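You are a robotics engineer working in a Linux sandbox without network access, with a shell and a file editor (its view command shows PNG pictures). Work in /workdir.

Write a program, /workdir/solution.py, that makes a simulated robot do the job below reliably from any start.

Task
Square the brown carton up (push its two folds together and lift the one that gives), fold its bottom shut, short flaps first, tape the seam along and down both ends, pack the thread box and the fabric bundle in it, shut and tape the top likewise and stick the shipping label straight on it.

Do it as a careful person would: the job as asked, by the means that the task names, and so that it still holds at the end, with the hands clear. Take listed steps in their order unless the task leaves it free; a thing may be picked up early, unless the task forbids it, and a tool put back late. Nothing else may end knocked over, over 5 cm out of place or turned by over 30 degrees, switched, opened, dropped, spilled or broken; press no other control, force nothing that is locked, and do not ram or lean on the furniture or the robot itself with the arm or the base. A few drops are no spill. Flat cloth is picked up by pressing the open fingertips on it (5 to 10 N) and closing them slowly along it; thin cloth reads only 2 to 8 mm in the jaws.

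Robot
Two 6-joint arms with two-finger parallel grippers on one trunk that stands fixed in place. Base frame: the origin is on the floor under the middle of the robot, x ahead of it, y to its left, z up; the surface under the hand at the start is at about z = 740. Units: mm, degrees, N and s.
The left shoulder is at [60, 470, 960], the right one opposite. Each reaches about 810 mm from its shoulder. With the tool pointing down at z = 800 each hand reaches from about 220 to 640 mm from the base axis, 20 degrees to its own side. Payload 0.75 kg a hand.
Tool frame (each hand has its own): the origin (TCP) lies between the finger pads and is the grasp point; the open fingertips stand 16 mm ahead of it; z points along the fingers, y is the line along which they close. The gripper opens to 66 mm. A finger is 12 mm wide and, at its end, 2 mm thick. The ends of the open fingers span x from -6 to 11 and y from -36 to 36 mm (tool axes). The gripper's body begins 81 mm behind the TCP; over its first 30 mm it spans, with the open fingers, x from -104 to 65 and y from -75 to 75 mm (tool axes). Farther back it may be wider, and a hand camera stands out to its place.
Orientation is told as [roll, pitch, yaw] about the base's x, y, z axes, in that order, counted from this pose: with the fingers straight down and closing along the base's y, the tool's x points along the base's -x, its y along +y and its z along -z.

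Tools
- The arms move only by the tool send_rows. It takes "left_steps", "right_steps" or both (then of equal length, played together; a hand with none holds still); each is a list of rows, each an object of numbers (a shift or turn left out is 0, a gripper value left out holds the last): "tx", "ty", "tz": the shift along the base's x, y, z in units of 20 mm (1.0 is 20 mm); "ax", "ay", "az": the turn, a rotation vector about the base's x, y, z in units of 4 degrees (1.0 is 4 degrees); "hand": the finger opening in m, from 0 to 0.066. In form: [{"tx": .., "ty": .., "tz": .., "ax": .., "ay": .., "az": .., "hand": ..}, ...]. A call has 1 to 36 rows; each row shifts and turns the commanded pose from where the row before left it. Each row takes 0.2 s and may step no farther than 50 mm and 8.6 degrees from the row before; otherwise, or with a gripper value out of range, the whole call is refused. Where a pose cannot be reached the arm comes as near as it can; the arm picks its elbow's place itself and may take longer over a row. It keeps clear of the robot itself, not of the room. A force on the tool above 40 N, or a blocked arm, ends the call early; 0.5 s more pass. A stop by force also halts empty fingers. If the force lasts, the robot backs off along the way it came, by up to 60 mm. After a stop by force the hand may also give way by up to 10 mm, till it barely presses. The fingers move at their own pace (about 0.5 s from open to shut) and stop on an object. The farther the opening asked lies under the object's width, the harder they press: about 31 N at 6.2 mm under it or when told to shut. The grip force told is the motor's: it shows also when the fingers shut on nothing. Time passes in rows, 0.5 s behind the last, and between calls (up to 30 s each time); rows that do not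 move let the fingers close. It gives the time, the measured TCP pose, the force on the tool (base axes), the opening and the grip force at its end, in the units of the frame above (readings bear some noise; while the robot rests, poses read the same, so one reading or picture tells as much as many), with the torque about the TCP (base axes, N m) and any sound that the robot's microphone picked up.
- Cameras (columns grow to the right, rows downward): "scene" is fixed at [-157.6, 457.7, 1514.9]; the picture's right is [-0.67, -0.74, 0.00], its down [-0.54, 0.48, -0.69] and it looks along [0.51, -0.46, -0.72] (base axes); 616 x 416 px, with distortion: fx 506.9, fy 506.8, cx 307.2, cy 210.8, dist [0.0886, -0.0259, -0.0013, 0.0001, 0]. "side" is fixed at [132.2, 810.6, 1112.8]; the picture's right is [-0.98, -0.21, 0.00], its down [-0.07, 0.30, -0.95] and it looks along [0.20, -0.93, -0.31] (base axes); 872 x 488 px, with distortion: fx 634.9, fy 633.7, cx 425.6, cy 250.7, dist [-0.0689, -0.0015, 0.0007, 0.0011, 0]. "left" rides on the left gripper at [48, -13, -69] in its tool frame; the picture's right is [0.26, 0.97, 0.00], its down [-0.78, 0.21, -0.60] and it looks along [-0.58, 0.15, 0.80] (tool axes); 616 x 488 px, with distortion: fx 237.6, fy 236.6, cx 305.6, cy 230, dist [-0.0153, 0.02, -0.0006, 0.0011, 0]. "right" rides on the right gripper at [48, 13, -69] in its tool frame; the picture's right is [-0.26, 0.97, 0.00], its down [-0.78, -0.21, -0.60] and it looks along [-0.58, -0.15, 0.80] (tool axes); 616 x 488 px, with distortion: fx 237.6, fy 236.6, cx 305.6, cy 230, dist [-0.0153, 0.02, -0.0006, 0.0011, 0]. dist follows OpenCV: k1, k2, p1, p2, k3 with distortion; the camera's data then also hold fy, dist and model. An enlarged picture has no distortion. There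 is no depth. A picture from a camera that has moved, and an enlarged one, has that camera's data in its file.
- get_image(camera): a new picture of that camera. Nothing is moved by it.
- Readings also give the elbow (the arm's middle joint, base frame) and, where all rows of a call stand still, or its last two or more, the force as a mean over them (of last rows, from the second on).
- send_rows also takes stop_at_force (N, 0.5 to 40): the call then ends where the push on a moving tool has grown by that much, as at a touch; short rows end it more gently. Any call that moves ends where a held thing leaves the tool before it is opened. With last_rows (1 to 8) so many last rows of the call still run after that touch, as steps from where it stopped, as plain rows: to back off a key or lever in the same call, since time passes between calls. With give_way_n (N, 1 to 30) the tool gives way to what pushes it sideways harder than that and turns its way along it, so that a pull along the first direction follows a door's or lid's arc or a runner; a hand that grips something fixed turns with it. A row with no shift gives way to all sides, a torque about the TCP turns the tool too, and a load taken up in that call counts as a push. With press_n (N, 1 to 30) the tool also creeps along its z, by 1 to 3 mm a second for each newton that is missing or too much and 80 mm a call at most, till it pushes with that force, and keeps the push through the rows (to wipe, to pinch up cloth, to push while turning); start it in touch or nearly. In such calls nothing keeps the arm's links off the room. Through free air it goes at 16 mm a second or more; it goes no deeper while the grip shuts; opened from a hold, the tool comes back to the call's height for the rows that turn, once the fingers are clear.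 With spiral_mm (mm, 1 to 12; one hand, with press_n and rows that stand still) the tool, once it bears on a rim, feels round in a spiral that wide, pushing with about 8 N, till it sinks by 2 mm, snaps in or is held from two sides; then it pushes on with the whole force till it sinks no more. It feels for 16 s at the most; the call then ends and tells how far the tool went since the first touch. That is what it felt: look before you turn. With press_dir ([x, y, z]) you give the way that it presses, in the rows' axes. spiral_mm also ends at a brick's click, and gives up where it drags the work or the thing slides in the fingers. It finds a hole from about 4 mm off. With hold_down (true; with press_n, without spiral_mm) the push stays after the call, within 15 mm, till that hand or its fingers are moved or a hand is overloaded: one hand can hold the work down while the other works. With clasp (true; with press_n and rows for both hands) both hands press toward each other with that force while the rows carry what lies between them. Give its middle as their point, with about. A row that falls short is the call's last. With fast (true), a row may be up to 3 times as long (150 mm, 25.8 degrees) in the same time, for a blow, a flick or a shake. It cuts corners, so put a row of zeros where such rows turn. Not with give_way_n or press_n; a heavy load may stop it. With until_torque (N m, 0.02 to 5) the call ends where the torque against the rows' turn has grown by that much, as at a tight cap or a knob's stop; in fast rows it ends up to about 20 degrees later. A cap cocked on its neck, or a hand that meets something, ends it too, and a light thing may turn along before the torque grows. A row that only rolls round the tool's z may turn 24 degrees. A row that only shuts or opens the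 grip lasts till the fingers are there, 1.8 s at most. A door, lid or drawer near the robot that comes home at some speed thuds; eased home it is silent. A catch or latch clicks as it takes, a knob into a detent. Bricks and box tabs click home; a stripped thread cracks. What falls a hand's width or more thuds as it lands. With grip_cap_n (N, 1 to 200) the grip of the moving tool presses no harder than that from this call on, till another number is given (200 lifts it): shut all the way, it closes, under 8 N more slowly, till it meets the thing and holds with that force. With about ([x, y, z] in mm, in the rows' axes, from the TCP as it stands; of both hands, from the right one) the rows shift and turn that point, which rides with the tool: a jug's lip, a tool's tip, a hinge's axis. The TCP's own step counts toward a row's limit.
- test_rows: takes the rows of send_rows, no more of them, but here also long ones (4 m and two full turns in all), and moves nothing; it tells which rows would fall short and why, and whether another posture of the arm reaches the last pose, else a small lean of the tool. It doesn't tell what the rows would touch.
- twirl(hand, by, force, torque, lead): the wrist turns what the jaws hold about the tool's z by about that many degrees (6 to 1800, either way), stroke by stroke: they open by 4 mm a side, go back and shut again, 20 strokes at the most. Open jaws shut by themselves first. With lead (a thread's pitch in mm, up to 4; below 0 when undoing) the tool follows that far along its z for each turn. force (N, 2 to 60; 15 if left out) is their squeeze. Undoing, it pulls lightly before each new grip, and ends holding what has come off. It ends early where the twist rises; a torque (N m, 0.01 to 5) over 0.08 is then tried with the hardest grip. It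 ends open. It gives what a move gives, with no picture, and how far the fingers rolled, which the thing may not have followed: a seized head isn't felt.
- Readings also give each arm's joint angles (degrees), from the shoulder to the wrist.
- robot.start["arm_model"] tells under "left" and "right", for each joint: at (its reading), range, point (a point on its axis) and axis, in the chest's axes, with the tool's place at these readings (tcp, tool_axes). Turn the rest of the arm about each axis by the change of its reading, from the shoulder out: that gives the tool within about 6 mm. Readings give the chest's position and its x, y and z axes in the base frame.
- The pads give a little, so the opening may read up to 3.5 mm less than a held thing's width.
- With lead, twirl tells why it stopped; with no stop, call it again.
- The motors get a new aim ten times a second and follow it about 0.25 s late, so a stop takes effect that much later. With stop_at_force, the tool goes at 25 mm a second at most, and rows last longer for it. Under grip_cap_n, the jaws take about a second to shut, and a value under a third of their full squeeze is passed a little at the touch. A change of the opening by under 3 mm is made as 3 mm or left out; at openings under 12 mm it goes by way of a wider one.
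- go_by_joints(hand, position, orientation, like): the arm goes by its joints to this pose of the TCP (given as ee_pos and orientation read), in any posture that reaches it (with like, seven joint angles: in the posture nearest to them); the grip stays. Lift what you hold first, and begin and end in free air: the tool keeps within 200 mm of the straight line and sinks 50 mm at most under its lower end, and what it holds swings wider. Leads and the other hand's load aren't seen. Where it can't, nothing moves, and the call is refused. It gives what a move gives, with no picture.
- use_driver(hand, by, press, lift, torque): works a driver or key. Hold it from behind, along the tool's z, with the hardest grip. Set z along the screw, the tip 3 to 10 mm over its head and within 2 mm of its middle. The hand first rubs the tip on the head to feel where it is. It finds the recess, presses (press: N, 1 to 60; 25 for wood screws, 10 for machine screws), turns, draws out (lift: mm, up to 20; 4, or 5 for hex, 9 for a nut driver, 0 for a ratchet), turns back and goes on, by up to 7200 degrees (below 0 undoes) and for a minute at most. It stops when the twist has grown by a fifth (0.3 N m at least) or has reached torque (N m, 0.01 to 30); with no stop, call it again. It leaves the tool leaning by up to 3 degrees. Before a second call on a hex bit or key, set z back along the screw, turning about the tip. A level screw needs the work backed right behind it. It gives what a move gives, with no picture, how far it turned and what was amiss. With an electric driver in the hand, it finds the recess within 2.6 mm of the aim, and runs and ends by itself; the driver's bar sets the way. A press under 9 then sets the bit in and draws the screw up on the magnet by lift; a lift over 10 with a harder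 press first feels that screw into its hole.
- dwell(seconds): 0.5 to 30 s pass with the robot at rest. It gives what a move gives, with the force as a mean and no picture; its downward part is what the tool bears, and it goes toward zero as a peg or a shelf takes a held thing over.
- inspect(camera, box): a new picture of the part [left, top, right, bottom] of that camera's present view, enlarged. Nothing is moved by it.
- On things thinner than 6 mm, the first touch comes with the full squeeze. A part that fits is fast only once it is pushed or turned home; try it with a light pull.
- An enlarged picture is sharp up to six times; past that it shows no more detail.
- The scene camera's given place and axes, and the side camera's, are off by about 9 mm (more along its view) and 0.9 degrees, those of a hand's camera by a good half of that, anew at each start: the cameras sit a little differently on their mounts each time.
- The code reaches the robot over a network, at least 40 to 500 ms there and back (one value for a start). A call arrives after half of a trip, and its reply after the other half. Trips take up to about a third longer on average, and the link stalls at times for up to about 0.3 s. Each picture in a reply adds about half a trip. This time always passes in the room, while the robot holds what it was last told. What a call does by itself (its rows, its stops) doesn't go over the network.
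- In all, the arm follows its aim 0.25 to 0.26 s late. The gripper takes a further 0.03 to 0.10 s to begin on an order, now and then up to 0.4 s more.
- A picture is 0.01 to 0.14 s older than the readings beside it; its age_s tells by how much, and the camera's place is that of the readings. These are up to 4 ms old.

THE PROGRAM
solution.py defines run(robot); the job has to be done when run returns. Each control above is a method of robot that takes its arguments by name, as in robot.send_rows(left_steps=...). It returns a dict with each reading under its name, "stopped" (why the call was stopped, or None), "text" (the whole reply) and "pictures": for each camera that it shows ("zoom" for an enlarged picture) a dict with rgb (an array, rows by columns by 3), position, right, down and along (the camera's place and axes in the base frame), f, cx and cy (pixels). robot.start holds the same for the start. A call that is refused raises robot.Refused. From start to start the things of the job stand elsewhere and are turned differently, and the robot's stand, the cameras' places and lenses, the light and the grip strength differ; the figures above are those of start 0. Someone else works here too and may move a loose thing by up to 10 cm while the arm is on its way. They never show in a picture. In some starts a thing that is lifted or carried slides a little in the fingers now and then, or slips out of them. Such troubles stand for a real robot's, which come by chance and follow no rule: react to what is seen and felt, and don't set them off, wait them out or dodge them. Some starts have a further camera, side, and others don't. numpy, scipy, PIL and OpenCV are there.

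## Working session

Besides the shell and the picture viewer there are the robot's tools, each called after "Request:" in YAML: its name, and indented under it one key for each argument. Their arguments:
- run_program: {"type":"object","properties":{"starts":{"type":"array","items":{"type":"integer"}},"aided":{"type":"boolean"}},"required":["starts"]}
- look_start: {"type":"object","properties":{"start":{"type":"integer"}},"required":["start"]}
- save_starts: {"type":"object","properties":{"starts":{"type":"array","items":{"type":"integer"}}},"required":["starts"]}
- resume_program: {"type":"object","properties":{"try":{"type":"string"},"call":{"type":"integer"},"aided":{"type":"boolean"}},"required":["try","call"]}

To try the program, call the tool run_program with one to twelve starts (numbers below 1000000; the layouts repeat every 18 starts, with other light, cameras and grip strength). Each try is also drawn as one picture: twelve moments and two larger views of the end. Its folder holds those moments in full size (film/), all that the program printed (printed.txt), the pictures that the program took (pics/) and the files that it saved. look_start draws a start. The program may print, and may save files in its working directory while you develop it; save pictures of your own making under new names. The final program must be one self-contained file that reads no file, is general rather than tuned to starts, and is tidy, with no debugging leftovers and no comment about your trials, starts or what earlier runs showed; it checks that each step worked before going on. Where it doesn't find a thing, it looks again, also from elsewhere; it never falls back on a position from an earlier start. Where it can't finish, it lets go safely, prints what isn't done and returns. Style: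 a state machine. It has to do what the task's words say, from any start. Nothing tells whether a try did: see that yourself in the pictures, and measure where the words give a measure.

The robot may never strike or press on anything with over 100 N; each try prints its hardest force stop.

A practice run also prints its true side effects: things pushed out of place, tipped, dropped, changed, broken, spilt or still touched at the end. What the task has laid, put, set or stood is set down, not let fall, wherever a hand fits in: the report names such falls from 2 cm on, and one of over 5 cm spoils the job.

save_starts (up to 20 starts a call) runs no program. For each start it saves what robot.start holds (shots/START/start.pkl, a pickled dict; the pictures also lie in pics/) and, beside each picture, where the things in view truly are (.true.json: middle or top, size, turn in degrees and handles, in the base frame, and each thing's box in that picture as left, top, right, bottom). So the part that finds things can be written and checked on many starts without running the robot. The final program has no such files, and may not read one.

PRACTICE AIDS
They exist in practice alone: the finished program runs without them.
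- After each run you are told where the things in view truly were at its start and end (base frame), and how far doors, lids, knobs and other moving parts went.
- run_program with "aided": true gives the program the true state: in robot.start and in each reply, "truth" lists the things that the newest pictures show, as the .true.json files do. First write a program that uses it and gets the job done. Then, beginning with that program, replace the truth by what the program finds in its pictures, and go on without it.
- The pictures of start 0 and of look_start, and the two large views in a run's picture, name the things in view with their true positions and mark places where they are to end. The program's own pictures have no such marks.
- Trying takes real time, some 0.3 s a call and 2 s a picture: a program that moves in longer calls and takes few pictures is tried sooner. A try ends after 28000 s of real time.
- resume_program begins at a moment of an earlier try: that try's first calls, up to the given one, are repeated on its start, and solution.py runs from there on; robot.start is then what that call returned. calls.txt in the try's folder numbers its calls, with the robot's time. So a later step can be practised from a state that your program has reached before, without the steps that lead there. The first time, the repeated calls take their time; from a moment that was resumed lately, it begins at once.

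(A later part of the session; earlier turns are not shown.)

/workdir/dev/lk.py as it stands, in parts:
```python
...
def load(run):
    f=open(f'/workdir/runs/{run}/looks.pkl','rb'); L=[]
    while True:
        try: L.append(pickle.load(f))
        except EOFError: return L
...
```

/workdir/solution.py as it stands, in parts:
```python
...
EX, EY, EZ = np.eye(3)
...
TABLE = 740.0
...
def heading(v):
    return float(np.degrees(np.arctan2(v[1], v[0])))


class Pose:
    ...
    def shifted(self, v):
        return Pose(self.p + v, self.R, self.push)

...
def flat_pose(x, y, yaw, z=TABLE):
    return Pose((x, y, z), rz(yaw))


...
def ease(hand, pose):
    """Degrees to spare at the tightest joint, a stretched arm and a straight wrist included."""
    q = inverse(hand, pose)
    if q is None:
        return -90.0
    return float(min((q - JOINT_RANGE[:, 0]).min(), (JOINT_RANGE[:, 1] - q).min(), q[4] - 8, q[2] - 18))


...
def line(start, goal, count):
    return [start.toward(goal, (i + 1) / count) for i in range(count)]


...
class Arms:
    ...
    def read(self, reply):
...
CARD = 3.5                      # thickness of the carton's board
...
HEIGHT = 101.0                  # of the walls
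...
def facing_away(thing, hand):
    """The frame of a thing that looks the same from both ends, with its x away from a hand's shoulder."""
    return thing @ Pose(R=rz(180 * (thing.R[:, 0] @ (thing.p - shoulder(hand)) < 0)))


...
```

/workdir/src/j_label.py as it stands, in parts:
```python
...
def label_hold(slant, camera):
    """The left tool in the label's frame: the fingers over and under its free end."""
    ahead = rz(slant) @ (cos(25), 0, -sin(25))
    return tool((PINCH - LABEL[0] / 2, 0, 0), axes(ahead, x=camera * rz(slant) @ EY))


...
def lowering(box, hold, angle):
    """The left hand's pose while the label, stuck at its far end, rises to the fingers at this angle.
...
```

View /workdir/runs/090_start200/film.png

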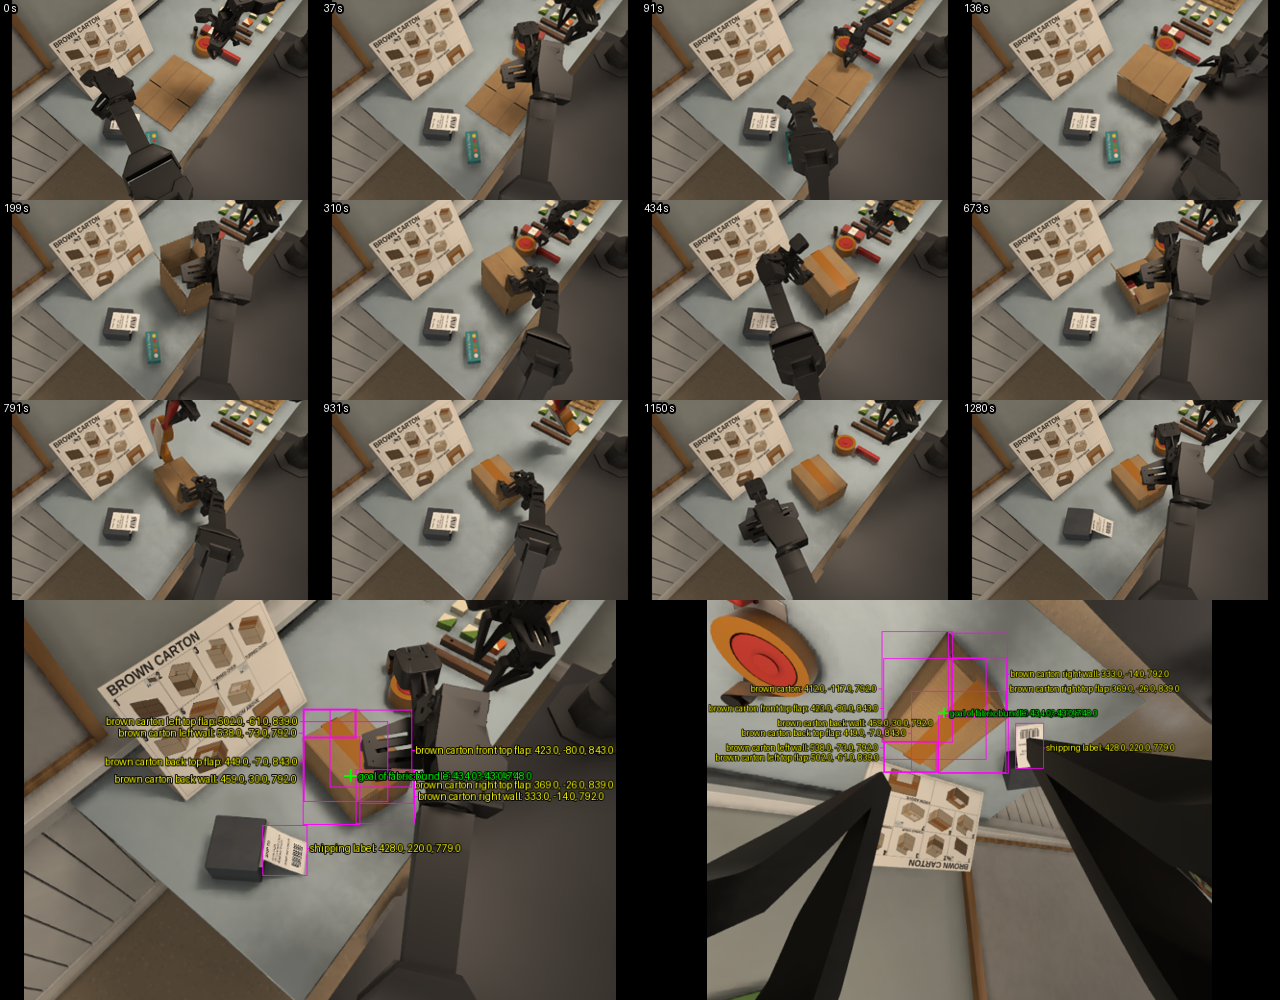

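View /workdir/runs/090_start201/film.png

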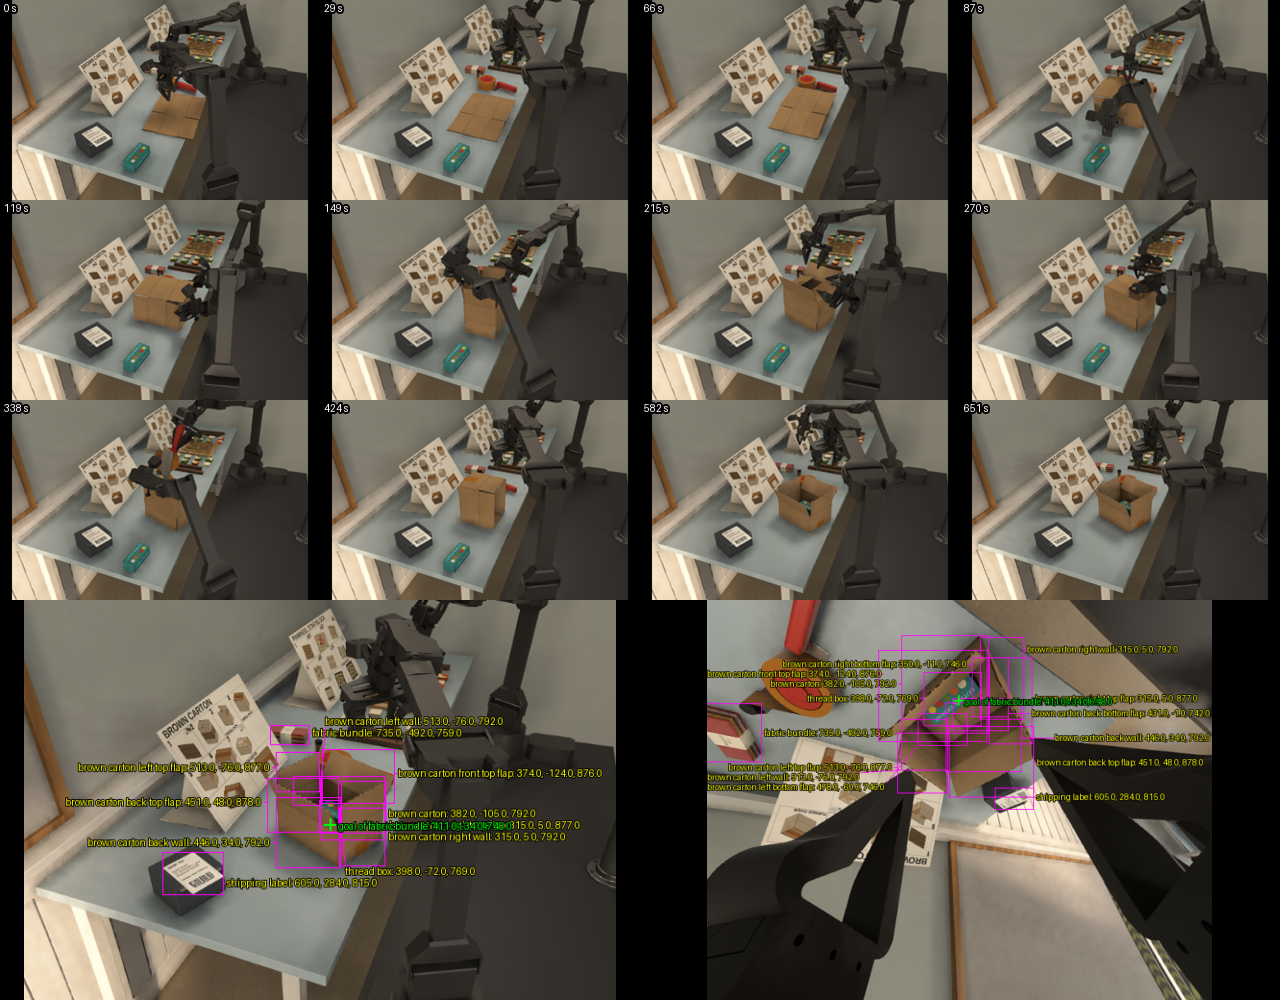

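```bash
cd /workdir && grep -n -v "send_rows$\|get_image$\|dwell$" runs/090_start200/calls.txt | head -20; sed -n 525,580p runs/090_start200/calls.txt | tr '\n' ';'; ls runs/090_start200/pics | tail -110 | grep png | tr '\n' ' '; cat runs/090_start200/printed.txt
```

```text
525 1107.3 s send_rows;526 1110.4 s send_rows;527 1110.8 s get_image;528 1111.4 s get_image;529 1117.2 s send_rows;530 1118.5 s send_rows;531 1118.8 s get_image;532 1121.2 s send_rows;533 1121.6 s get_image;534 1124.6 s send_rows;535 1125.9 s send_rows;536 1126.3 s get_image;537 1129.5 s send_rows;538 1129.8 s get_image;539 1132.7 s send_rows;540 1133.1 s get_image;541 1136.5 s send_rows;542 1136.8 s get_image;543 1139.0 s send_rows;544 1140.1 s send_rows;545 1143.2 s send_rows;546 1143.6 s get_image;547 1144.1 s get_image;548 1149.9 s send_rows;549 1150.3 s get_image;550 1152.7 s send_rows;551 1154.0 s send_rows;552 1154.4 s get_image;553 1157.4 s send_rows;554 1157.8 s get_image;555 1160.9 s send_rows;556 1162.2 s send_rows;557 1162.5 s get_image;558 1165.4 s send_rows;559 1166.6 s send_rows;560 1167.0 s get_image;561 1170.2 s send_rows;562 1171.6 s send_rows;563 1171.9 s get_image;564 1174.1 s send_rows;565 1175.2 s send_rows;566 1178.3 s send_rows;567 1178.7 s get_image;568 1179.3 s get_image;569 1185.3 s send_rows;570 1185.7 s get_image;571 1188.1 s send_rows;572 1188.5 s get_image;573 1191.4 s send_rows;574 1192.7 s send_rows;575 1193.1 s get_image;576 1196.1 s send_rows;577 1196.5 s get_image;578 1199.4 s send_rows;579 1199.8 s get_image;580 1203.3 s send_rows;546_left.png 547_right.png 550_right.png 552_left.png 554_left.png 564_left.png 565_right.png 567_left.png 569_left.png 572_left.png 574_left.png 577_left.png 579_left.png 584_left.png 585_right.png 588_left.png 590_left.png 593_left.png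 595_left.png 597_left.png 599_left.png 603_left.png 604_right.png 607_left.png 610_left.png 612_left.png 615_left.png 618_left.png 621_left.png 625_left.png 626_right.png 628_left.png 630_left.png 633_left.png 635_left.png 637_left.png 639_left.png 643_left.png 645_right.png 648_left.png 651_left.png 653_left.png 655_left.png 657_left.png 659_left.png 663_left.png 664_right.png 666_left.png 668_left.png 670_left.png 672_left.png 674_left.png 676_left.png 680_left.png 681_right.png tape_near_half: the tape did not stick to the near end
take_label: a thing slipped out of the fingers
take_label: the label is not to be seen
take_label: the label is not to be seen
take_label: the label is not to be seen
take_label: the label is not to be seen
take_label: the label is not to be seen
take_label: the label is not to be seen
take_label: tried too often
Not done: the label is not stuck on
```

```bash
cd /workdir; cat dev/te.py
```

```text
"""dev wrappers: logging eyes/job, state snapshots for resuming"""
import traceback,json
def parse(T):
    B=tube(T); end='top' if B.R[2,2]>0 else 'bottom'; yaw=wrap(B.yaw+45,180)-45
    H=Pose(B.p+(0,0,50.5),rz(yaw)); ang={}
    for n,t in T.items():
        if n.endswith(end+' flap'):
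            q=H.inv()(t['pivot']); ang[('left' if q[1]>0 else 'right') if abs(q[1])>40 else ('far' if q[0]>0 else 'near')]=t['now']
    return H,ang,end,np.degrees(np.arccos(abs(B.R[2,2])))
def true_tube(T):
    if 'brown carton' in T: t=T['brown carton']; return vec(*t['centre'][:2],t['yaw']+90,wall(T))
    a,b=[vec(*T['brown carton front %s flap'%e]['centre']) for e in('bottom','top')]; return vec(*((a+b)/2)[:2],heading(b-a),wall(T))
def true_box(T):
    H,ang,end,tilt=parse(T); return vec(*H.p[:2],H.yaw,wall(T),*[ang.get(k,999) for k in FLAPS]),end,tilt
TNAMES={'thread box':'thread box','label':'shipping label','fabric bundle':'fabric bundle','tape gun':'red tape gun'}
def truthline(T,name,stance):
    try:
        if name!='carton': t=T[TNAMES[name]]; return I(t['centre'][:2])+' '+I(t['yaw']+90*(name=='label'))
        if stance=='lying': return I(true_tube(T))
        if stance=='tipped': B=tube(T); return I(B.p)+' z '+I(100*B.R[:,2])
        v,end,tilt=true_box(T); return I(v).replace('999','?')+(f' tilt {tilt:.0f} z {parse(T)[0].p[2]:.0f}' if tilt>1.5 else '')
    except Exception: return ''
def true_roller(T):
    try:
        t=T['red tape gun']; B=parse(T)[0]; d=B.R.T@(vec(*t['centre'])-vec(*t['handles'][0])); c=B.inv()(t['centre'])
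        psi=np.degrees(np.arctan2(-d[0],-d[2]))+10.4; side=np.degrees(np.arcsin(d[1]/np.linalg.norm(d)))
        return I(c+rx(side)@ry(psi)@NOSE_DOWN@ROLLER-(0,0,CARD))+f' psi {psi:.0f} side {side:.0f} box {I(B.p)} {B.yaw:.0f}'
    except Exception: return ''
_Eyes,_Job=Eyes,Job
class Stop(Exception): pass
class Tap:
    def __init__(s,robot): s.r=robot; s.pics={}; s.T={}
    def get_image(s,camera):
        o=s.r.get_image(camera=camera); s.pics[camera]=o['pictures'][camera]
        for t in o.get('truth',[]): s.T[t['name']]=t
        return o
class Eyes(_Eyes):
    state=''; n=0
    def __init__(s,robot,arms): _Eyes.__init__(s,Tap(robot),arms)
    def save(s,tag):
        t=s.robot; T=t.T
        if t.pics:
            with open('looks.pkl','ab') as f: pickle.dump(dict(tag=tag,state=s.state,n=t.r._n,pics=t.pics,at={h:(p.p,p.R) for h,p in s.arms.reading.items()},joints=dict(s.arms.joints),opening=dict(s.arms.opening),truth=T,cal=(s.calibration.errors,s.calibration.root,{h:list(v) for h,v in s.calibration.seats.items()}),seen={k:(skey(f.shape),f.values) for k,f in s.seen.items()}),f)
            s.n+=1
        t.pics={}; t.T={}; return T
    def views_from(s,*a):
        if s.save('missed'): print('   (no find)')
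        return _Eyes.views_from(s,*a)
    def accept(s,name,fit):
        n=s.n; T=s.save(name); r=_Eyes.accept(s,name,fit); k=skey(fit.shape)
        print(f'   L{n} {k[:6]} {I(fit.values)} f{fit.found:.2f}/{fit.sought:.0f} | T',truthline(T,name,k)); return r
    def again(s,name,hands):
        r=_Eyes.again(s,name,hands)
        if not r: print(f'   L{s.n} NOT SEEN AGAIN',truthline(s.save('lost'),name,skey(s.seen[name].shape)))
        return r
    def gun_hold(s):
        try: H=_Eyes.gun_hold(s)
        finally: n=s.n; T=s.save('gun_hold')
        t=T.get('red tape gun'); G=s.arms.at['right']@H.inv()
        print(f'   L{n} gun alpha',I(heading((-H.R[2,2],H.R[0,2]))),'tcp',I(H.p),'centre',I(G.p),'| T',t and t['centre']); return H
    def gun_error(s,box,gun):
        er=_Eyes.gun_error(s,box,gun); n=s.n; T=s.save('gun_error')
        print(f'   L{n} roller est',I(box.inv()(gun(ROLLER))-(0,0,CARD)),'err',er is not None and I(er),'| T',true_roller(T)); return er
    def ends_taped(s):
        r=_Eyes.ends_taped(s); n=s.n; s.save('far'); print(f'   L{n} ends',r); return r
    def snap(s,tag,hands=HANDS):
        for h in hands: s.robot.get_image(h)
        print(f'   L{s.n} snap',tag); return s.save(tag)
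def skey(shape): return next(k for k,v in {**STANCES,**THINGS,'stuck':STUCK_LABEL}.items() if v is shape)
def _plain(o):
    if isinstance(o,Pose): return ('POSE',o.p,o.R,o.push)
    if isinstance(o,dict): return {k:_plain(v) for k,v in o.items()}
    if isinstance(o,tuple): return tuple(_plain(v) for v in o)
    return o
def _posed(o):
    if isinstance(o,tuple) and len(o)==4 and isinstance(o[0],str) and o[0]=='POSE': return Pose(*o[1:])
    if isinstance(o,dict): return {k:_posed(v) for k,v in o.items()}
    if isinstance(o,tuple): return tuple(_posed(v) for v in o)
    return o
OPT={}
class Job(_Job):
    def __init__(s,robot):
        _Job.__init__(s,robot); s.first=None
        if robot.start['t']>1: s.restore(robot)
    def snapshot(s,state):
        a,e=s.arms,s.eyes
        d=dict(t=a.reply['t'],n=s.robot._n,state=state.__name__,pos={h:a.reading[h].p for h in HANDS},job={k:v for k,v in s.__dict__.items() if k not in('robot','arms','eyes','first','roller')},aim=a.aim,obstacle=a.obstacle,
               drives={h:d.__dict__ for h,d in a.drives.items()},cal=e.calibration.__dict__,seen={k:(skey(f.shape),f.values) for k,f in e.seen.items()})
        with open('states.pkl','ab') as f: pickle.dump(_plain(d),f)
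    def restore(s,robot):
        f=open(f"/workdir/runs/{OPT['resume'][0]}/states.pkl",'rb'); L=[]
        while True:
            try: L.append(pickle.load(f))
            except EOFError: break
        d=_posed([x for x in L if x['n']==OPT['resume'][1]][-1]); a,e=s.arms,s.eyes
        s.__dict__.update(d['job']); a.obstacle=d['obstacle']; e.calibration.__dict__.update(d['cal'])
        for h in HANDS: a.drives[h].__dict__.update(d['drives'][h])
        a.read(robot.start); a.aim=d['aim']; s.first=globals()[OPT.get('first',d['state'])]
        for k,(key,v) in d['seen'].items(): e.seen[k]=type('F',(),dict(shape={**STANCES,**THINGS}[key],values=v,views=[],cameras=[]))()
        print('restored',d['state'],'off',[I(a.reading[h].p-d['pos'][h]) for h in HANDS])
    def note(s,tag):
        if callable(tag):
            s.eyes.state=tag.__name__; s.snapshot(tag)
            print('==',tag.__name__,'#',s.robot._n,'t',I(s.arms.reply['t']))
            if (tag.__name__,s.end) in OPT.get('until',()) or s.retries>=OPT.get('limit',9) and tag not in(look_at_carton,start_over) or s.arms.reply['t']>OPT.get('seconds',1e9): raise Stop()
            return
        if s.eyes.state in('line_up_gun','tape_far_half','tape_near_half') and s.roller.lag is not None:
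            print(f'  {tag}#{s.robot._n} lag',I(s.roller.lag),'Fl',I(s.arms.force['left']),'Fr',I(s.arms.force['right']),'| T',true_roller({t['name']:t for t in s.arms.reply.get('truth',[])}),*s.arms.sounds)
        else: show(s.arms,'  '+tag)
        if tag in OPT.get('snaps',()) or tag=='trouble':
            T=s.eyes.snap(tag)
            if T and 'carton' in s.eyes.seen: print('      T',truthline(T,'carton',skey(s.eyes.seen['carton'].shape)))
        if tag in OPT.get('shots',()) or tag=='trouble': zoom(s.robot,'scene',(410,-40,860),430)
_run=run
def go(robot,**kw):
    log(); robot=Rec(robot); OPT.update(kw)
    try:
        if 'resume' in kw:
            src=open('/workdir/src/z_run.py').read(); src=src[src.index('def run('):].replace('def run(','def run2(').replace('    while state ','    state = job.first\n    while state ')
            exec(src,globals()); run2(robot)
        else: _run(robot)
        print('RETURNED')
    except Stop: print('STOPPED')
    except Exception: print(traceback.format_exc()[-900:])
```

```bash
cd /workdir && sed -n 484,528p runs/090_start200/calls.txt | tr '\n' ';'; echo; python3 dev/mont.py 3 520 runs/090_start200/pics/{550_right,552_left,554_left,564_left,567_left,569_left}.png; cat dev/mont.py | head -20; cat src/j_label.py | sed -n 28,56p
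```

```text
484 1023.7 s send_rows;485 1025.4 s send_rows;486 1030.7 s send_rows;487 1032.4 s send_rows;488 1034.7 s send_rows;489 1040.0 s send_rows;490 1040.4 s get_image;491 1040.9 s get_image;492 1047.2 s send_rows;493 1048.5 s send_rows;494 1048.8 s get_image;495 1052.0 s send_rows;496 1052.4 s get_image;497 1056.0 s send_rows;498 1056.4 s get_image;499 1058.1 s send_rows;500 1060.2 s send_rows;501 1062.3 s send_rows;502 1064.3 s send_rows;503 1067.1 s send_rows;504 1068.8 s send_rows;505 1071.1 s send_rows;506 1072.3 s send_rows;507 1076.8 s send_rows;508 1077.2 s get_image;509 1077.8 s get_image;510 1084.0 s send_rows;511 1084.3 s get_image;512 1086.8 s send_rows;513 1087.2 s get_image;514 1090.3 s send_rows;515 1090.7 s get_image;516 1093.8 s send_rows;517 1094.2 s get_image;518 1097.2 s send_rows;519 1098.4 s send_rows;520 1098.8 s get_image;521 1102.1 s send_rows;522 1102.6 s get_image;523 1105.0 s send_rows;524 1106.1 s send_rows;525 1107.3 s send_rows;526 1110.4 s send_rows;527 1110.8 s get_image;528 1111.4 s get_image;
#!/usr/bin/env python3
"""mont.py out cols width files..."""
import sys,cv2,numpy as np,os
def mont(files,cols,w,out='/tmp/a.png'):
    ims=[]
    for f in files:
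        im=cv2.imread(f) if isinstance(f,str) else f
        im=cv2.resize(im,(w,int(im.shape[0]*w/im.shape[1])),interpolation=cv2.INTER_AREA if w<im.shape[1] else cv2.INTER_CUBIC)
        if isinstance(f,str): cv2.putText(im,os.path.basename(f)[:-4],(3,14),0,0.5,(0,255,255),1)
        ims.append(im)
    rows=[]
    for i in range(0,len(ims),cols):
        r=ims[i:i+cols]; h=max(x.shape[0] for x in r)
        r=[cv2.copyMakeBorder(x,0,h-x.shape[0],0,0,0) for x in r]
        r=np.hstack(r); r=cv2.copyMakeBorder(r,0,0,0,cols*w-r.shape[1],0); rows.append(r)
    cv2.imwrite(out,np.vstack(rows))
if __name__=='__main__':
    mont(sys.argv[3:],int(sys.argv[1]),int(sys.argv[2]))
    job.label = job.eyes.stuck_label()
    job.note("label %s" % (job.label and np.r_[job.box.inv()(job.label.p)[:2], wrap(job.label.yaw - job.box.yaw, 180)]))
    if not job.label:
        return shift_carton if astray(job.box, 50, 18) else take_label
    return None if job.wiped else wipe_label


def take_label(job):
    """Pinches the end of the label that stands out and draws it off the feeder."""
    arms = job.arms

    def grip(hold, along=0.0, up=0.0):
        label = facing_away(job.eyes.pose("label"), "left")
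        return (label @ hold).shifted(label.R @ (along, 0, up))

    def merit(hold):
        poses = [grip(hold, -45, 70), grip(hold), grip(hold, -100, 31), lowering(job.box, hold, 5)]
        poses += line(grip(hold, -100, 140), lowering(job.box, hold, 42).shifted(30 * EZ), 12)
        return min(25, *(ease("left", pose) for pose in poses)) - abs(heading(hold.R[:, 2])) / 3

    job.eyes.thing("label", "left")
    hold = job.label_hold = max((label_hold(slant, camera) for slant in range(-30, 31, 10) for camera in (1, -1)), key=merit)
    job.approach("label", lambda: {"left": grip(hold, -45, 70)}, {"left": 36})
    job.must(arms.move({"left": grip(hold, -35, 5)}, step=12), "met something at the label")
    arms.settle(["left"])
    job.note("pregrasp")
    job.must(arms.move({"left": grip(hold)}, step=6), "met something at the label")
    arms.grip({"left": 0})
    job.note("pinched")
```

View /tmp/a.png

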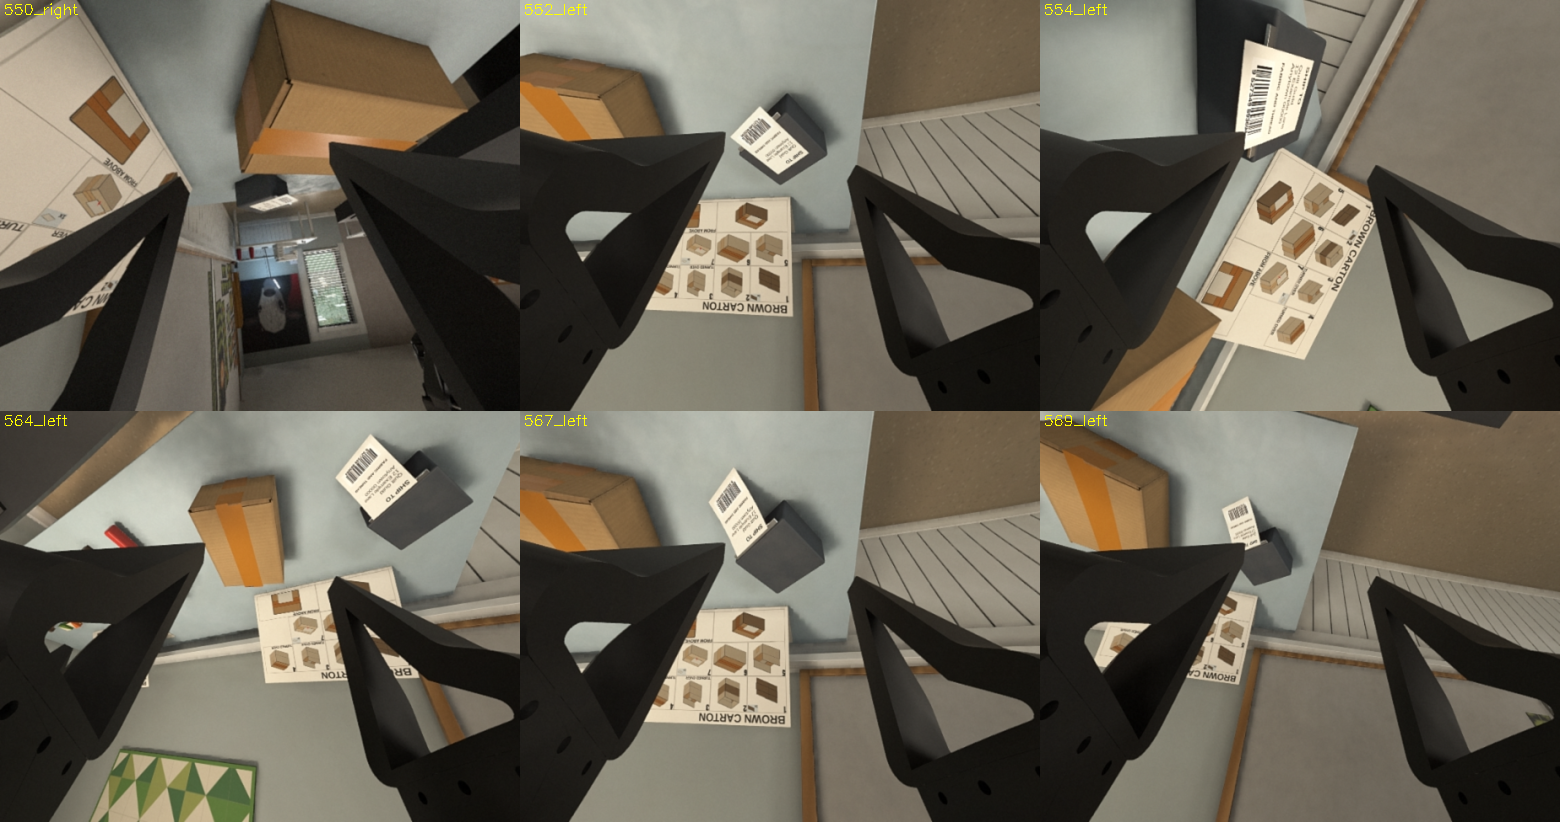

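```bash
cd /workdir && grep -l "slipped" runs/0[6-9]*/log.txt runs/090*/printed.txt 2>/dev/null | while read f; do echo $f $(grep -h "slipped out" $f | cut -c1-60 | tr '\n' '|'); done; echo; grep -c "== take_label" runs/0[78]*/log.txt | grep -v ":0" | tr '\n' ' '; echo; grep -h "no longer where\|keep still\|missed the" runs/0[78]*/log.txt | cut -c1-80 | sort | uniq -c; ls runs/0[78]*/log.txt | wc -l
```

```text
runs/080_start2/log.txt take_gun: a thing slipped out of the fingers|
runs/081_start12/log.txt take_gun: a thing slipped out of the fingers|pack: a thing slipped out of the fingers|
runs/081_start14/log.txt tape_seam: a thing slipped out of the fingers|
runs/082_start23/log.txt take_gun: a thing slipped out of the fingers|
runs/084_start20/log.txt take_label: a thing slipped out of the fingers|
runs/090_start200/printed.txt take_label: a thing slipped out of the fingers|

runs/082_start17/log.txt:1 runs/082_start19/log.txt:1 runs/082_start21/log.txt:5 runs/082_start23/log.txt:1 runs/082_start25/log.txt:1 runs/084_start20/log.txt:2 runs/084_start22/log.txt:1 runs/084_start26/log.txt:1 runs/084_start27/log.txt:1 runs/084_start28/log.txt:1 runs/085_start26/log.txt:1 runs/088_start29/log.txt:1 runs/088_start30/log.txt:1 runs/088_start31/log.txt:1 runs/088_start33/log.txt:1 runs/088_start34/log.txt:1 runs/088_start36/log.txt:1 
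      1 TROUBLE missed the left flap#210 | l tip 304 16 948 lead 0 0 0 F 0 -14 -5 g0 | r
      1 TROUBLE missed the left flap#230 | l tip 349 17 947 lead -2 2 1 F -1 6 2 g0 | r 
      1 pack: missed the fabric bundle
      1 slide_carton: the carton is no longer where it was
      2 tape_seam: the roller missed the top
78
```

```bash
cd /workdir && grep -n -A32 "== take_label" runs/084_start20/log.txt | head -60 | cut -c1-210; grep -B6 -A14 "pack: missed the fabric" runs/0[78]*/log.txt | cut -c1-200
```

```text
251:== take_label # 459 t 902
252-   L60 label 494 264 -144 f0.70/38 | T 485 263 34
253-   L61 label 490 261 -146 f0.91/49 | T 485 263 34
254-  approached#464 | l tip 417 211 883 lead 0 1 1 F 6 -9 -6 g36 | r tip 277 -133 1116 lead 3 1 0 F 3 6 3 g66
255-  pregrasp#465 | l tip 425 216 819 lead 0 1 1 F -6 8 6 g36 | r tip 277 -133 1116 lead 3 1 0 F 3 4 2 g66
256-  pinched#467 | l tip 454 237 815 lead 0 0 0 F -7 4 10 g3 | r tip 277 -133 1117 lead 4 1 0 F 3 4 2 g66
257-  !! 468 ['stopped in row 8 (left hand): the held thing left the tool; the commanded pose is now the ']
258-take_label: a thing slipped out of the fingers
259-  trouble#468 | l tip 418 209 823 lead 0 0 0 F 0 -2 1 g0 | r tip 277 -133 1117 lead 0 0 0 F 2 2 2 g66
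260-   L62 snap trouble
261-      T 430 -44 -14 92 90 90 90 90
262-== start_over # 471 t 922
263-== look_at_carton # 474 t 928
264-   L63 top 439 -47 -14 89 86 86 90 90 f0.97/160 | T 430 -44 -14 92 90 90 90 90
265-  label None#479 | l tip 280 101 1118 lead 1 0 -2 F 0 -1 -5 g66 | r tip 279 -132 1115 lead 1 0 2 F 0 -1 3 g66
266:== take_label # 479 t 935
267-   L64 label 481 253 -151 f0.65/38 | T 470 252 28
268-   L65 label 471 249 -151 f0.91/51 | T 470 252 28
269-  approached#484 | l tip 394 208 885 lead 0 -1 0 F 5 -10 -6 g36 | r tip 279 -132 1113 lead 1 0 3 F -1 -2 0 g66
270-  pregrasp#485 | l tip 403 212 819 lead 0 0 1 F -4 7 6 g36 | r tip 279 -132 1113 lead 1 0 3 F -1 -2 0 g66
271-  pinched#487 | l tip 434 229 816 lead -1 0 -1 F -8 7 8 g2 | r tip 279 -132 1112 lead 1 0 4 F 0 -2 0 g66
272-  drawn#488 | l tip 346 182 845 lead -1 -1 1 F 2 1 -7 g0 | r tip 279 -132 1112 lead 1 0 4 F -1 -1 0 g66
273-== lift_label # 488 t 956
274-== carry_label # 489 t 958
275-   L66 top 439 -49 -14 88 36 85 39 -12 f0.90/127 | T 430 -44 -14 92 90 90 90 90
276-  label over#494 | l tip 430 -17 947 lead -1 1 0 F -5 11 1 g0 | r tip 282 -131 1122 lead -1 -1 -5 F 0 2 -3 g66
277-== lay_label # 494 t 965
278-  label laid#495 | l tip 405 -12 859 lead 0 2 0 F 1 -1 4 g0 | r tip 282 -131 1123 lead -1 -1 -7 F 2 2 -3 g66
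279-  pressed#498 | l tip 405 -11 857 lead -1 2 1 F 1 1 3 g0 | r tip 452 -17 854 lead -1 -3 -6 F 1 3 16 g0
280-  opened#499 | l tip 405 -10 863 lead 0 1 3 F 3 -4 -7 g14 | r tip 452 -17 854 lead 0 -3 -6 F -2 -1 16 g0
281-  out#500 | l tip 372 -3 868 lead -1 2 0 F 4 -12 -7 g14 | r tip 452 -17 854 lead 0 -3 -6 F 0 0 16 g0
282-== look_at_carton # 502 t 986
283-   L67 top 436 -49 -14 89 84 85 46 81 f0.96/144 | T 428 -46 -14 92 90 90 90 90
284-  label [ 8.5 24.1 -1. ]#506 | l tip 280 101 1116 lead 0 1 1 F 0 -1 -6 g66 | r tip 279 -133 1118 lead 1 1 -2 F -1 -3 -7 g66
285-== wipe_label # 506 t 991
286-  wiped#512 | l tip 360 23 843 lead 0 -2 4 F 0 1 19 g0 | r tip 509 -14 868 lead 0 -2 -6 F 0 0 -5 g0
287-== look_at_carton # 514 t 1028
288-   L68 top 454 -43 -9 89 84 90 44 81 f0.96/166 | T 445 -40 -9 92 90 90 90 90
289-  label [ 6.6 24.2 -0.5]#518 | l tip 279 102 1117 lead 1 0 0 F -4 4 -2 g66 | r tip 279 -130 1116 lead 1 -2 0 F 6 9 4 g66
290-Done.
291-RETURNED
runs/082_start25/log.txt-   L39 fabric 520 -462 6 f0.84/125 | T 520 -457 -173
runs/082_start25/log.txt-   L40 fabric 520 -463 6 f0.70/99 | T 520 -457 -173
runs/082_start25/log.txt-   L41 fabric 521 -463 6 f0.84/156 | T 520 -457 -173
runs/082_start25/log.txt-  approached#294 | l tip 279 102 1123 lead 1 -1 -6 F 3 -4 1 g66 | r tip 519 -464 825 lead 2 1 2 F 0 0 4 g66
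runs/082_start25/log.txt-  !! 296 ['stopped in row 1 (right hand): the force on the tool passed its limit at 40 N (the reading']
runs/082_start25/log.txt-  gripped#296 | l tip 279 103 1123 lead 0 0 0 F -1 3 -2 g66 | r tip 534 -464 785 lead 0 0 0 F 3 1 2 g24
runs/082_start25/log.txt:pack: missed the fabric bundle
runs/082_start25/log.txt-  trouble#296 | l tip 279 103 1123 lead 0 0 0 F -1 3 -2 g66 | r tip 534 -464 785 lead 0 0 0 F 3 1 2 g24
runs/082_start25/log.txt-   L42 snap trouble
runs/082_start25/log.txt-      T 
runs/082_start25/log.txt-== put_back # 299 t 622
runs/082_start25/log.txt-== start_over # 299 t 622
runs/082_start25/log.txt-== look_at_carton # 302 t 629
runs/082_start25/log.txt-   L43 top 417 -38 -23 87 -22 -33 0 0 f0.89/214 | T 414 -38 -22 92 -22 -32 0 1
runs/082_start25/log.txt-== pack # 307 t 636
runs/082_start25/log.txt-   L44 fabric 586 -435 4 f0.70/69 | T 586 -428 -175
runs/082_start25/log.txt-   L45 fabric 587 -434 4 f0.85/160 | T 586 -428 -175
runs/082_start25/log.txt-  approached#314 | l tip 282 98 1120 lead -1 4 -3 F -2 4 -2 g66 | r tip 587 -433 826 lead 1 -1 1 F -15 -2 0 g66
runs/082_start25/log.txt-  gripped#316 | l tip 282 98 1120 lead -2 4 -3 F -2 3 -1 g66 | r tip 585 -432 756 lead 2 -2 1 F 0 0 6 g53
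runs/082_start25/log.txt-   L46 top 415 -39 -23 87 -22 -33 2 0 f0.84/110 | T 
runs/082_start25/log.txt-  carried#322 | l tip 280 102 1116 lead 0 0 0 F 4 -8 3 g66 | r tip 410 -40 963 lead 2 -1 1 F 12 18 2 g53
```

```bash
cd /workdir && for f in runs/08[2-8]*/log.txt; do grep -B3 -A1 "pinched#" $f | awk -v f=$(basename $(dirname $f)) '/L[0-9]+ label/{l=$3" "$4" "$5" T "$9" "$10" "$11} /pinched/{p=$0; sub(/\| r tip.*/,"",p); sub(/ *pinched#[0-9]* \| l tip/,"",p)} /drawn|!!/{d=$0; sub(/\| r tip.*/,"",d); print f,l,"|",p,"|",substr(d,1,64)}'; done; sed -n 1,22p src/j_label.py; cat > /tmp/h.py <<'E'
exec(open('/workdir/solution.py').read())
box=flat_pose(430,-44,-14,TABLE+CARD+HEIGHT)
import glob,json
for s in range(18):
    T={}
    for f in glob.glob(f'/workdir/shots/{s}/pics/*.true.json'):
        d=json.load(open(f)); 
        for t in (d if isinstance(d,list) else d.get('things',d.get('truth',[]))): T[t['name']]=t
    t=T.get('shipping label')
    if not t: print(s,None); continue
    label=facing_away(flat_pose(*t['centre'][:2],t['yaw']+90,815),'left')
    def grip(hold, along=0.0, up=0.0): return (label @ hold).shifted(label.R @ (along, 0, up))
    def merit(hold):
        poses = [grip(hold, -45, 70), grip(hold), grip(hold, -100, 31), lowering(box, hold, 5)]
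        poses += line(grip(hold, -100, 140), lowering(box, hold, 42).shifted(30 * EZ), 12)
        return min(25, *(ease("left", pose) for pose in poses)) - abs(heading(hold.R[:, 2])) / 3
    b=max(((sl,c) for sl in range(-30,31,10) for c in (1,-1)),key=lambda a:merit(label_hold(*a)))
    print(s,label.p.round(),round(label.yaw),b,round(merit(label_hold(*b))),[round(merit(label_hold(sl,b[1]))+abs(sl)/3) for sl in range(-30,31,10)])
E
python3 /tmp/h.py
```

```text
082_start17  |  538 283 817 lead -2 2 -2 F -9 3 8 g3  |   drawn#519 | l tip 435 284 847 lead 0 0 -1 F 6 -4 -8 g0 
082_start19  |  600 352 817 lead -1 -2 -1 F -15 3 11 g3  |   drawn#537 | l tip 497 359 840 lead 2 -2 6 F 8 -3 -9 g0 
082_start21  |  563 302 817 lead -1 1 -2 F -14 7 9 g4  |   drawn#500 | l tip 473 342 846 lead -2 1 0 F 10 -3 -10 g0 
082_start23  |  636 220 817 lead -1 2 -1 F -10 2 8 g3  |   drawn#609 | l tip 547 173 842 lead 1 0 3 F 9 -8 -7 g0 
082_start25  |  592 322 818 lead 0 1 -3 F -16 4 9 g3  |   drawn#550 | l tip 494 342 844 lead 0 1 2 F 9 -3 -9 g0 
084_start20 490 261 -146 T 485 263 34 |  454 237 815 lead 0 0 0 F -7 4 10 g3  |   !! 468 ['stopped in row 8 (left hand): the held thing left the
084_start20 471 249 -151 T 470 252 28 |  434 229 816 lead -1 0 -1 F -8 7 8 g2  |   drawn#488 | l tip 346 182 845 lead -1 -1 1 F 2 1 -7 g0 
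084_start22 612 284 -10 T 614 278 -10 |  572 288 817 lead -2 3 -2 F -13 5 9 g3  |   drawn#448 | l tip 474 308 845 lead -2 1 1 F 9 -4 -9 g0 
084_start26 590 275 0 T 585 275 0 |  551 274 822 lead -4 0 -7 F -14 4 12 g2  |   drawn#487 | l tip 448 276 846 lead -1 -1 0 F 6 -5 -8 g0 
084_start27 481 277 0 T 485 275 0 |  439 276 815 lead 0 0 0 F -9 6 10 g4  |   drawn#413 | l tip 339 276 845 lead 0 0 1 F 4 -7 -11 g0 
084_start28 580 279 1 T 585 275 0 |  538 277 818 lead -2 2 -3 F -13 3 10 g2  |   drawn#511 | l tip 437 277 845 lead 0 0 1 F 6 -4 -9 g0 
088_start29 477 278 1 T 485 275 0 |  435 276 817 lead -1 1 -2 F -11 5 14 g2  |   drawn#442 | l tip 335 274 845 lead -1 1 1 F 4 -6 -10 g0 
088_start30 484 274 0 T 485 275 0 |  443 273 817 lead -3 2 -2 F -9 4 10 g3  |   drawn#524 | l tip 343 275 846 lead -2 -1 0 F 3 -6 -12 g0 
088_start31 677 240 2 T 684 237 2 |  636 239 822 lead -2 -1 -7 F -14 6 11 g1  |   drawn#451 | l tip 536 235 849 lead -1 -1 -3 F 9 -7 -8 g0 
088_start33 611 291 20 T 607 291 19 |  570 274 818 lead 0 3 -3 F -10 3 8 g2  |   drawn#465 | l tip 476 243 846 lead 0 1 0 F 8 -7 -8 g0 
088_start34 531 276 1 T 535 275 0 |  488 275 817 lead 1 1 -2 F -12 7 10 g4  |   drawn#423 | l tip 388 274 845 lead 0 0 1 F 5 -7 -9 g0 
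088_start36 484 272 0 T 485 275 0 |  443 272 817 lead -2 1 -2 F -10 7 11 g3  |   drawn#529 | l tip 342 274 845 lead -1 -2 1 F 4 -6 -11 g0 
# ---------------------------------------------------------------- the label

LABEL = vec(114, 76)  # its frame has its origin in its middle and x from the end that stands out of the feeder
PINCH = 14.0          # so much of it is between the fingers


def label_hold(slant, camera):
    """The left tool in the label's frame: the fingers over and under its free end."""
    ahead = rz(slant) @ (cos(25), 0, -sin(25))
    return tool((PINCH - LABEL[0] / 2, 0, 0), axes(ahead, x=camera * rz(slant) @ EY))


def label_place(box):
    return box @ Pose((0, 30, CARD))


def lowering(box, hold, angle):
    """The left hand's pose while the label, stuck at its far end, rises to the fingers at this angle.

    A label that is held at a slant turns as it comes down, by a fifth of that slant.
    """
    place, free = label_place(box) @ Pose(R=rz(-heading(hold.R[:, 2]) / 5)), LABEL[0] - PINCH
0 [485. 275. 815.] 0 (0, 1) 25 [-5, 9, 22, 25, 25, 24, 20]
1 [647. 343. 815.] -4 (10, 1) 22 [-2, -2, -4, 15, 25, 24, 20]
2 [485. 263. 815.] 34 (0, 1) 25 [14, 22, 25, 25, 25, 22, 16]
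3 [605. 284. 815.] -24 (20, 1) 17 [-2, 0, 3, 5, 2, 24, 20]
4 [614. 278. 815.] -10 (10, 1) 22 [0, 2, -5, 17, 25, 24, 20]
5 [677. 245. 815.] 30 (-20, 1) 15 [14, 22, 18, 13, 5, -11, -90]
6 [690. 297. 815.] -3 (10, 1) 22 [-2, -1, 4, 21, 25, 24, 20]
7 [639. 310. 815.] -12 (10, 1) 20 [-1, -3, 3, 4, 24, 24, 20]
8 [585. 275. 815.] 0 (0, 1) 25 [-2, -1, 21, 25, 25, 24, 20]
9 [485. 275. 815.] 0 (0, 1) 25 [-5, 9, 22, 25, 25, 24, 20]
10 [585. 275. 815.] 0 (0, 1) 25 [-2, -1, 21, 25, 25, 24, 20]
11 [485. 275. 815.] 0 (0, 1) 25 [-5, 9, 22, 25, 25, 24, 20]
12 [485. 275. 815.] 0 (0, 1) 25 [-5, 9, 22, 25, 25, 24, 20]
13 [684. 237. 815.] 2 (0, 1) 25 [-5, 7, 21, 25, 22, 18, 13]
14 [662. 246. 815.] 18 (0, 1) 22 [14, 22, 25, 22, 17, 11, 3]
15 [607. 291. 815.] 19 (0, 1) 25 [14, 22, 25, 25, 25, 22, 17]
16 [535. 275. 815.] 0 (0, 1) 25 [-4, 4, 24, 25, 25, 24, 20]
17 [585. 275. 815.] 0 (0, 1) 25 [-2, -1, 21, 25, 25, 24, 20]
```

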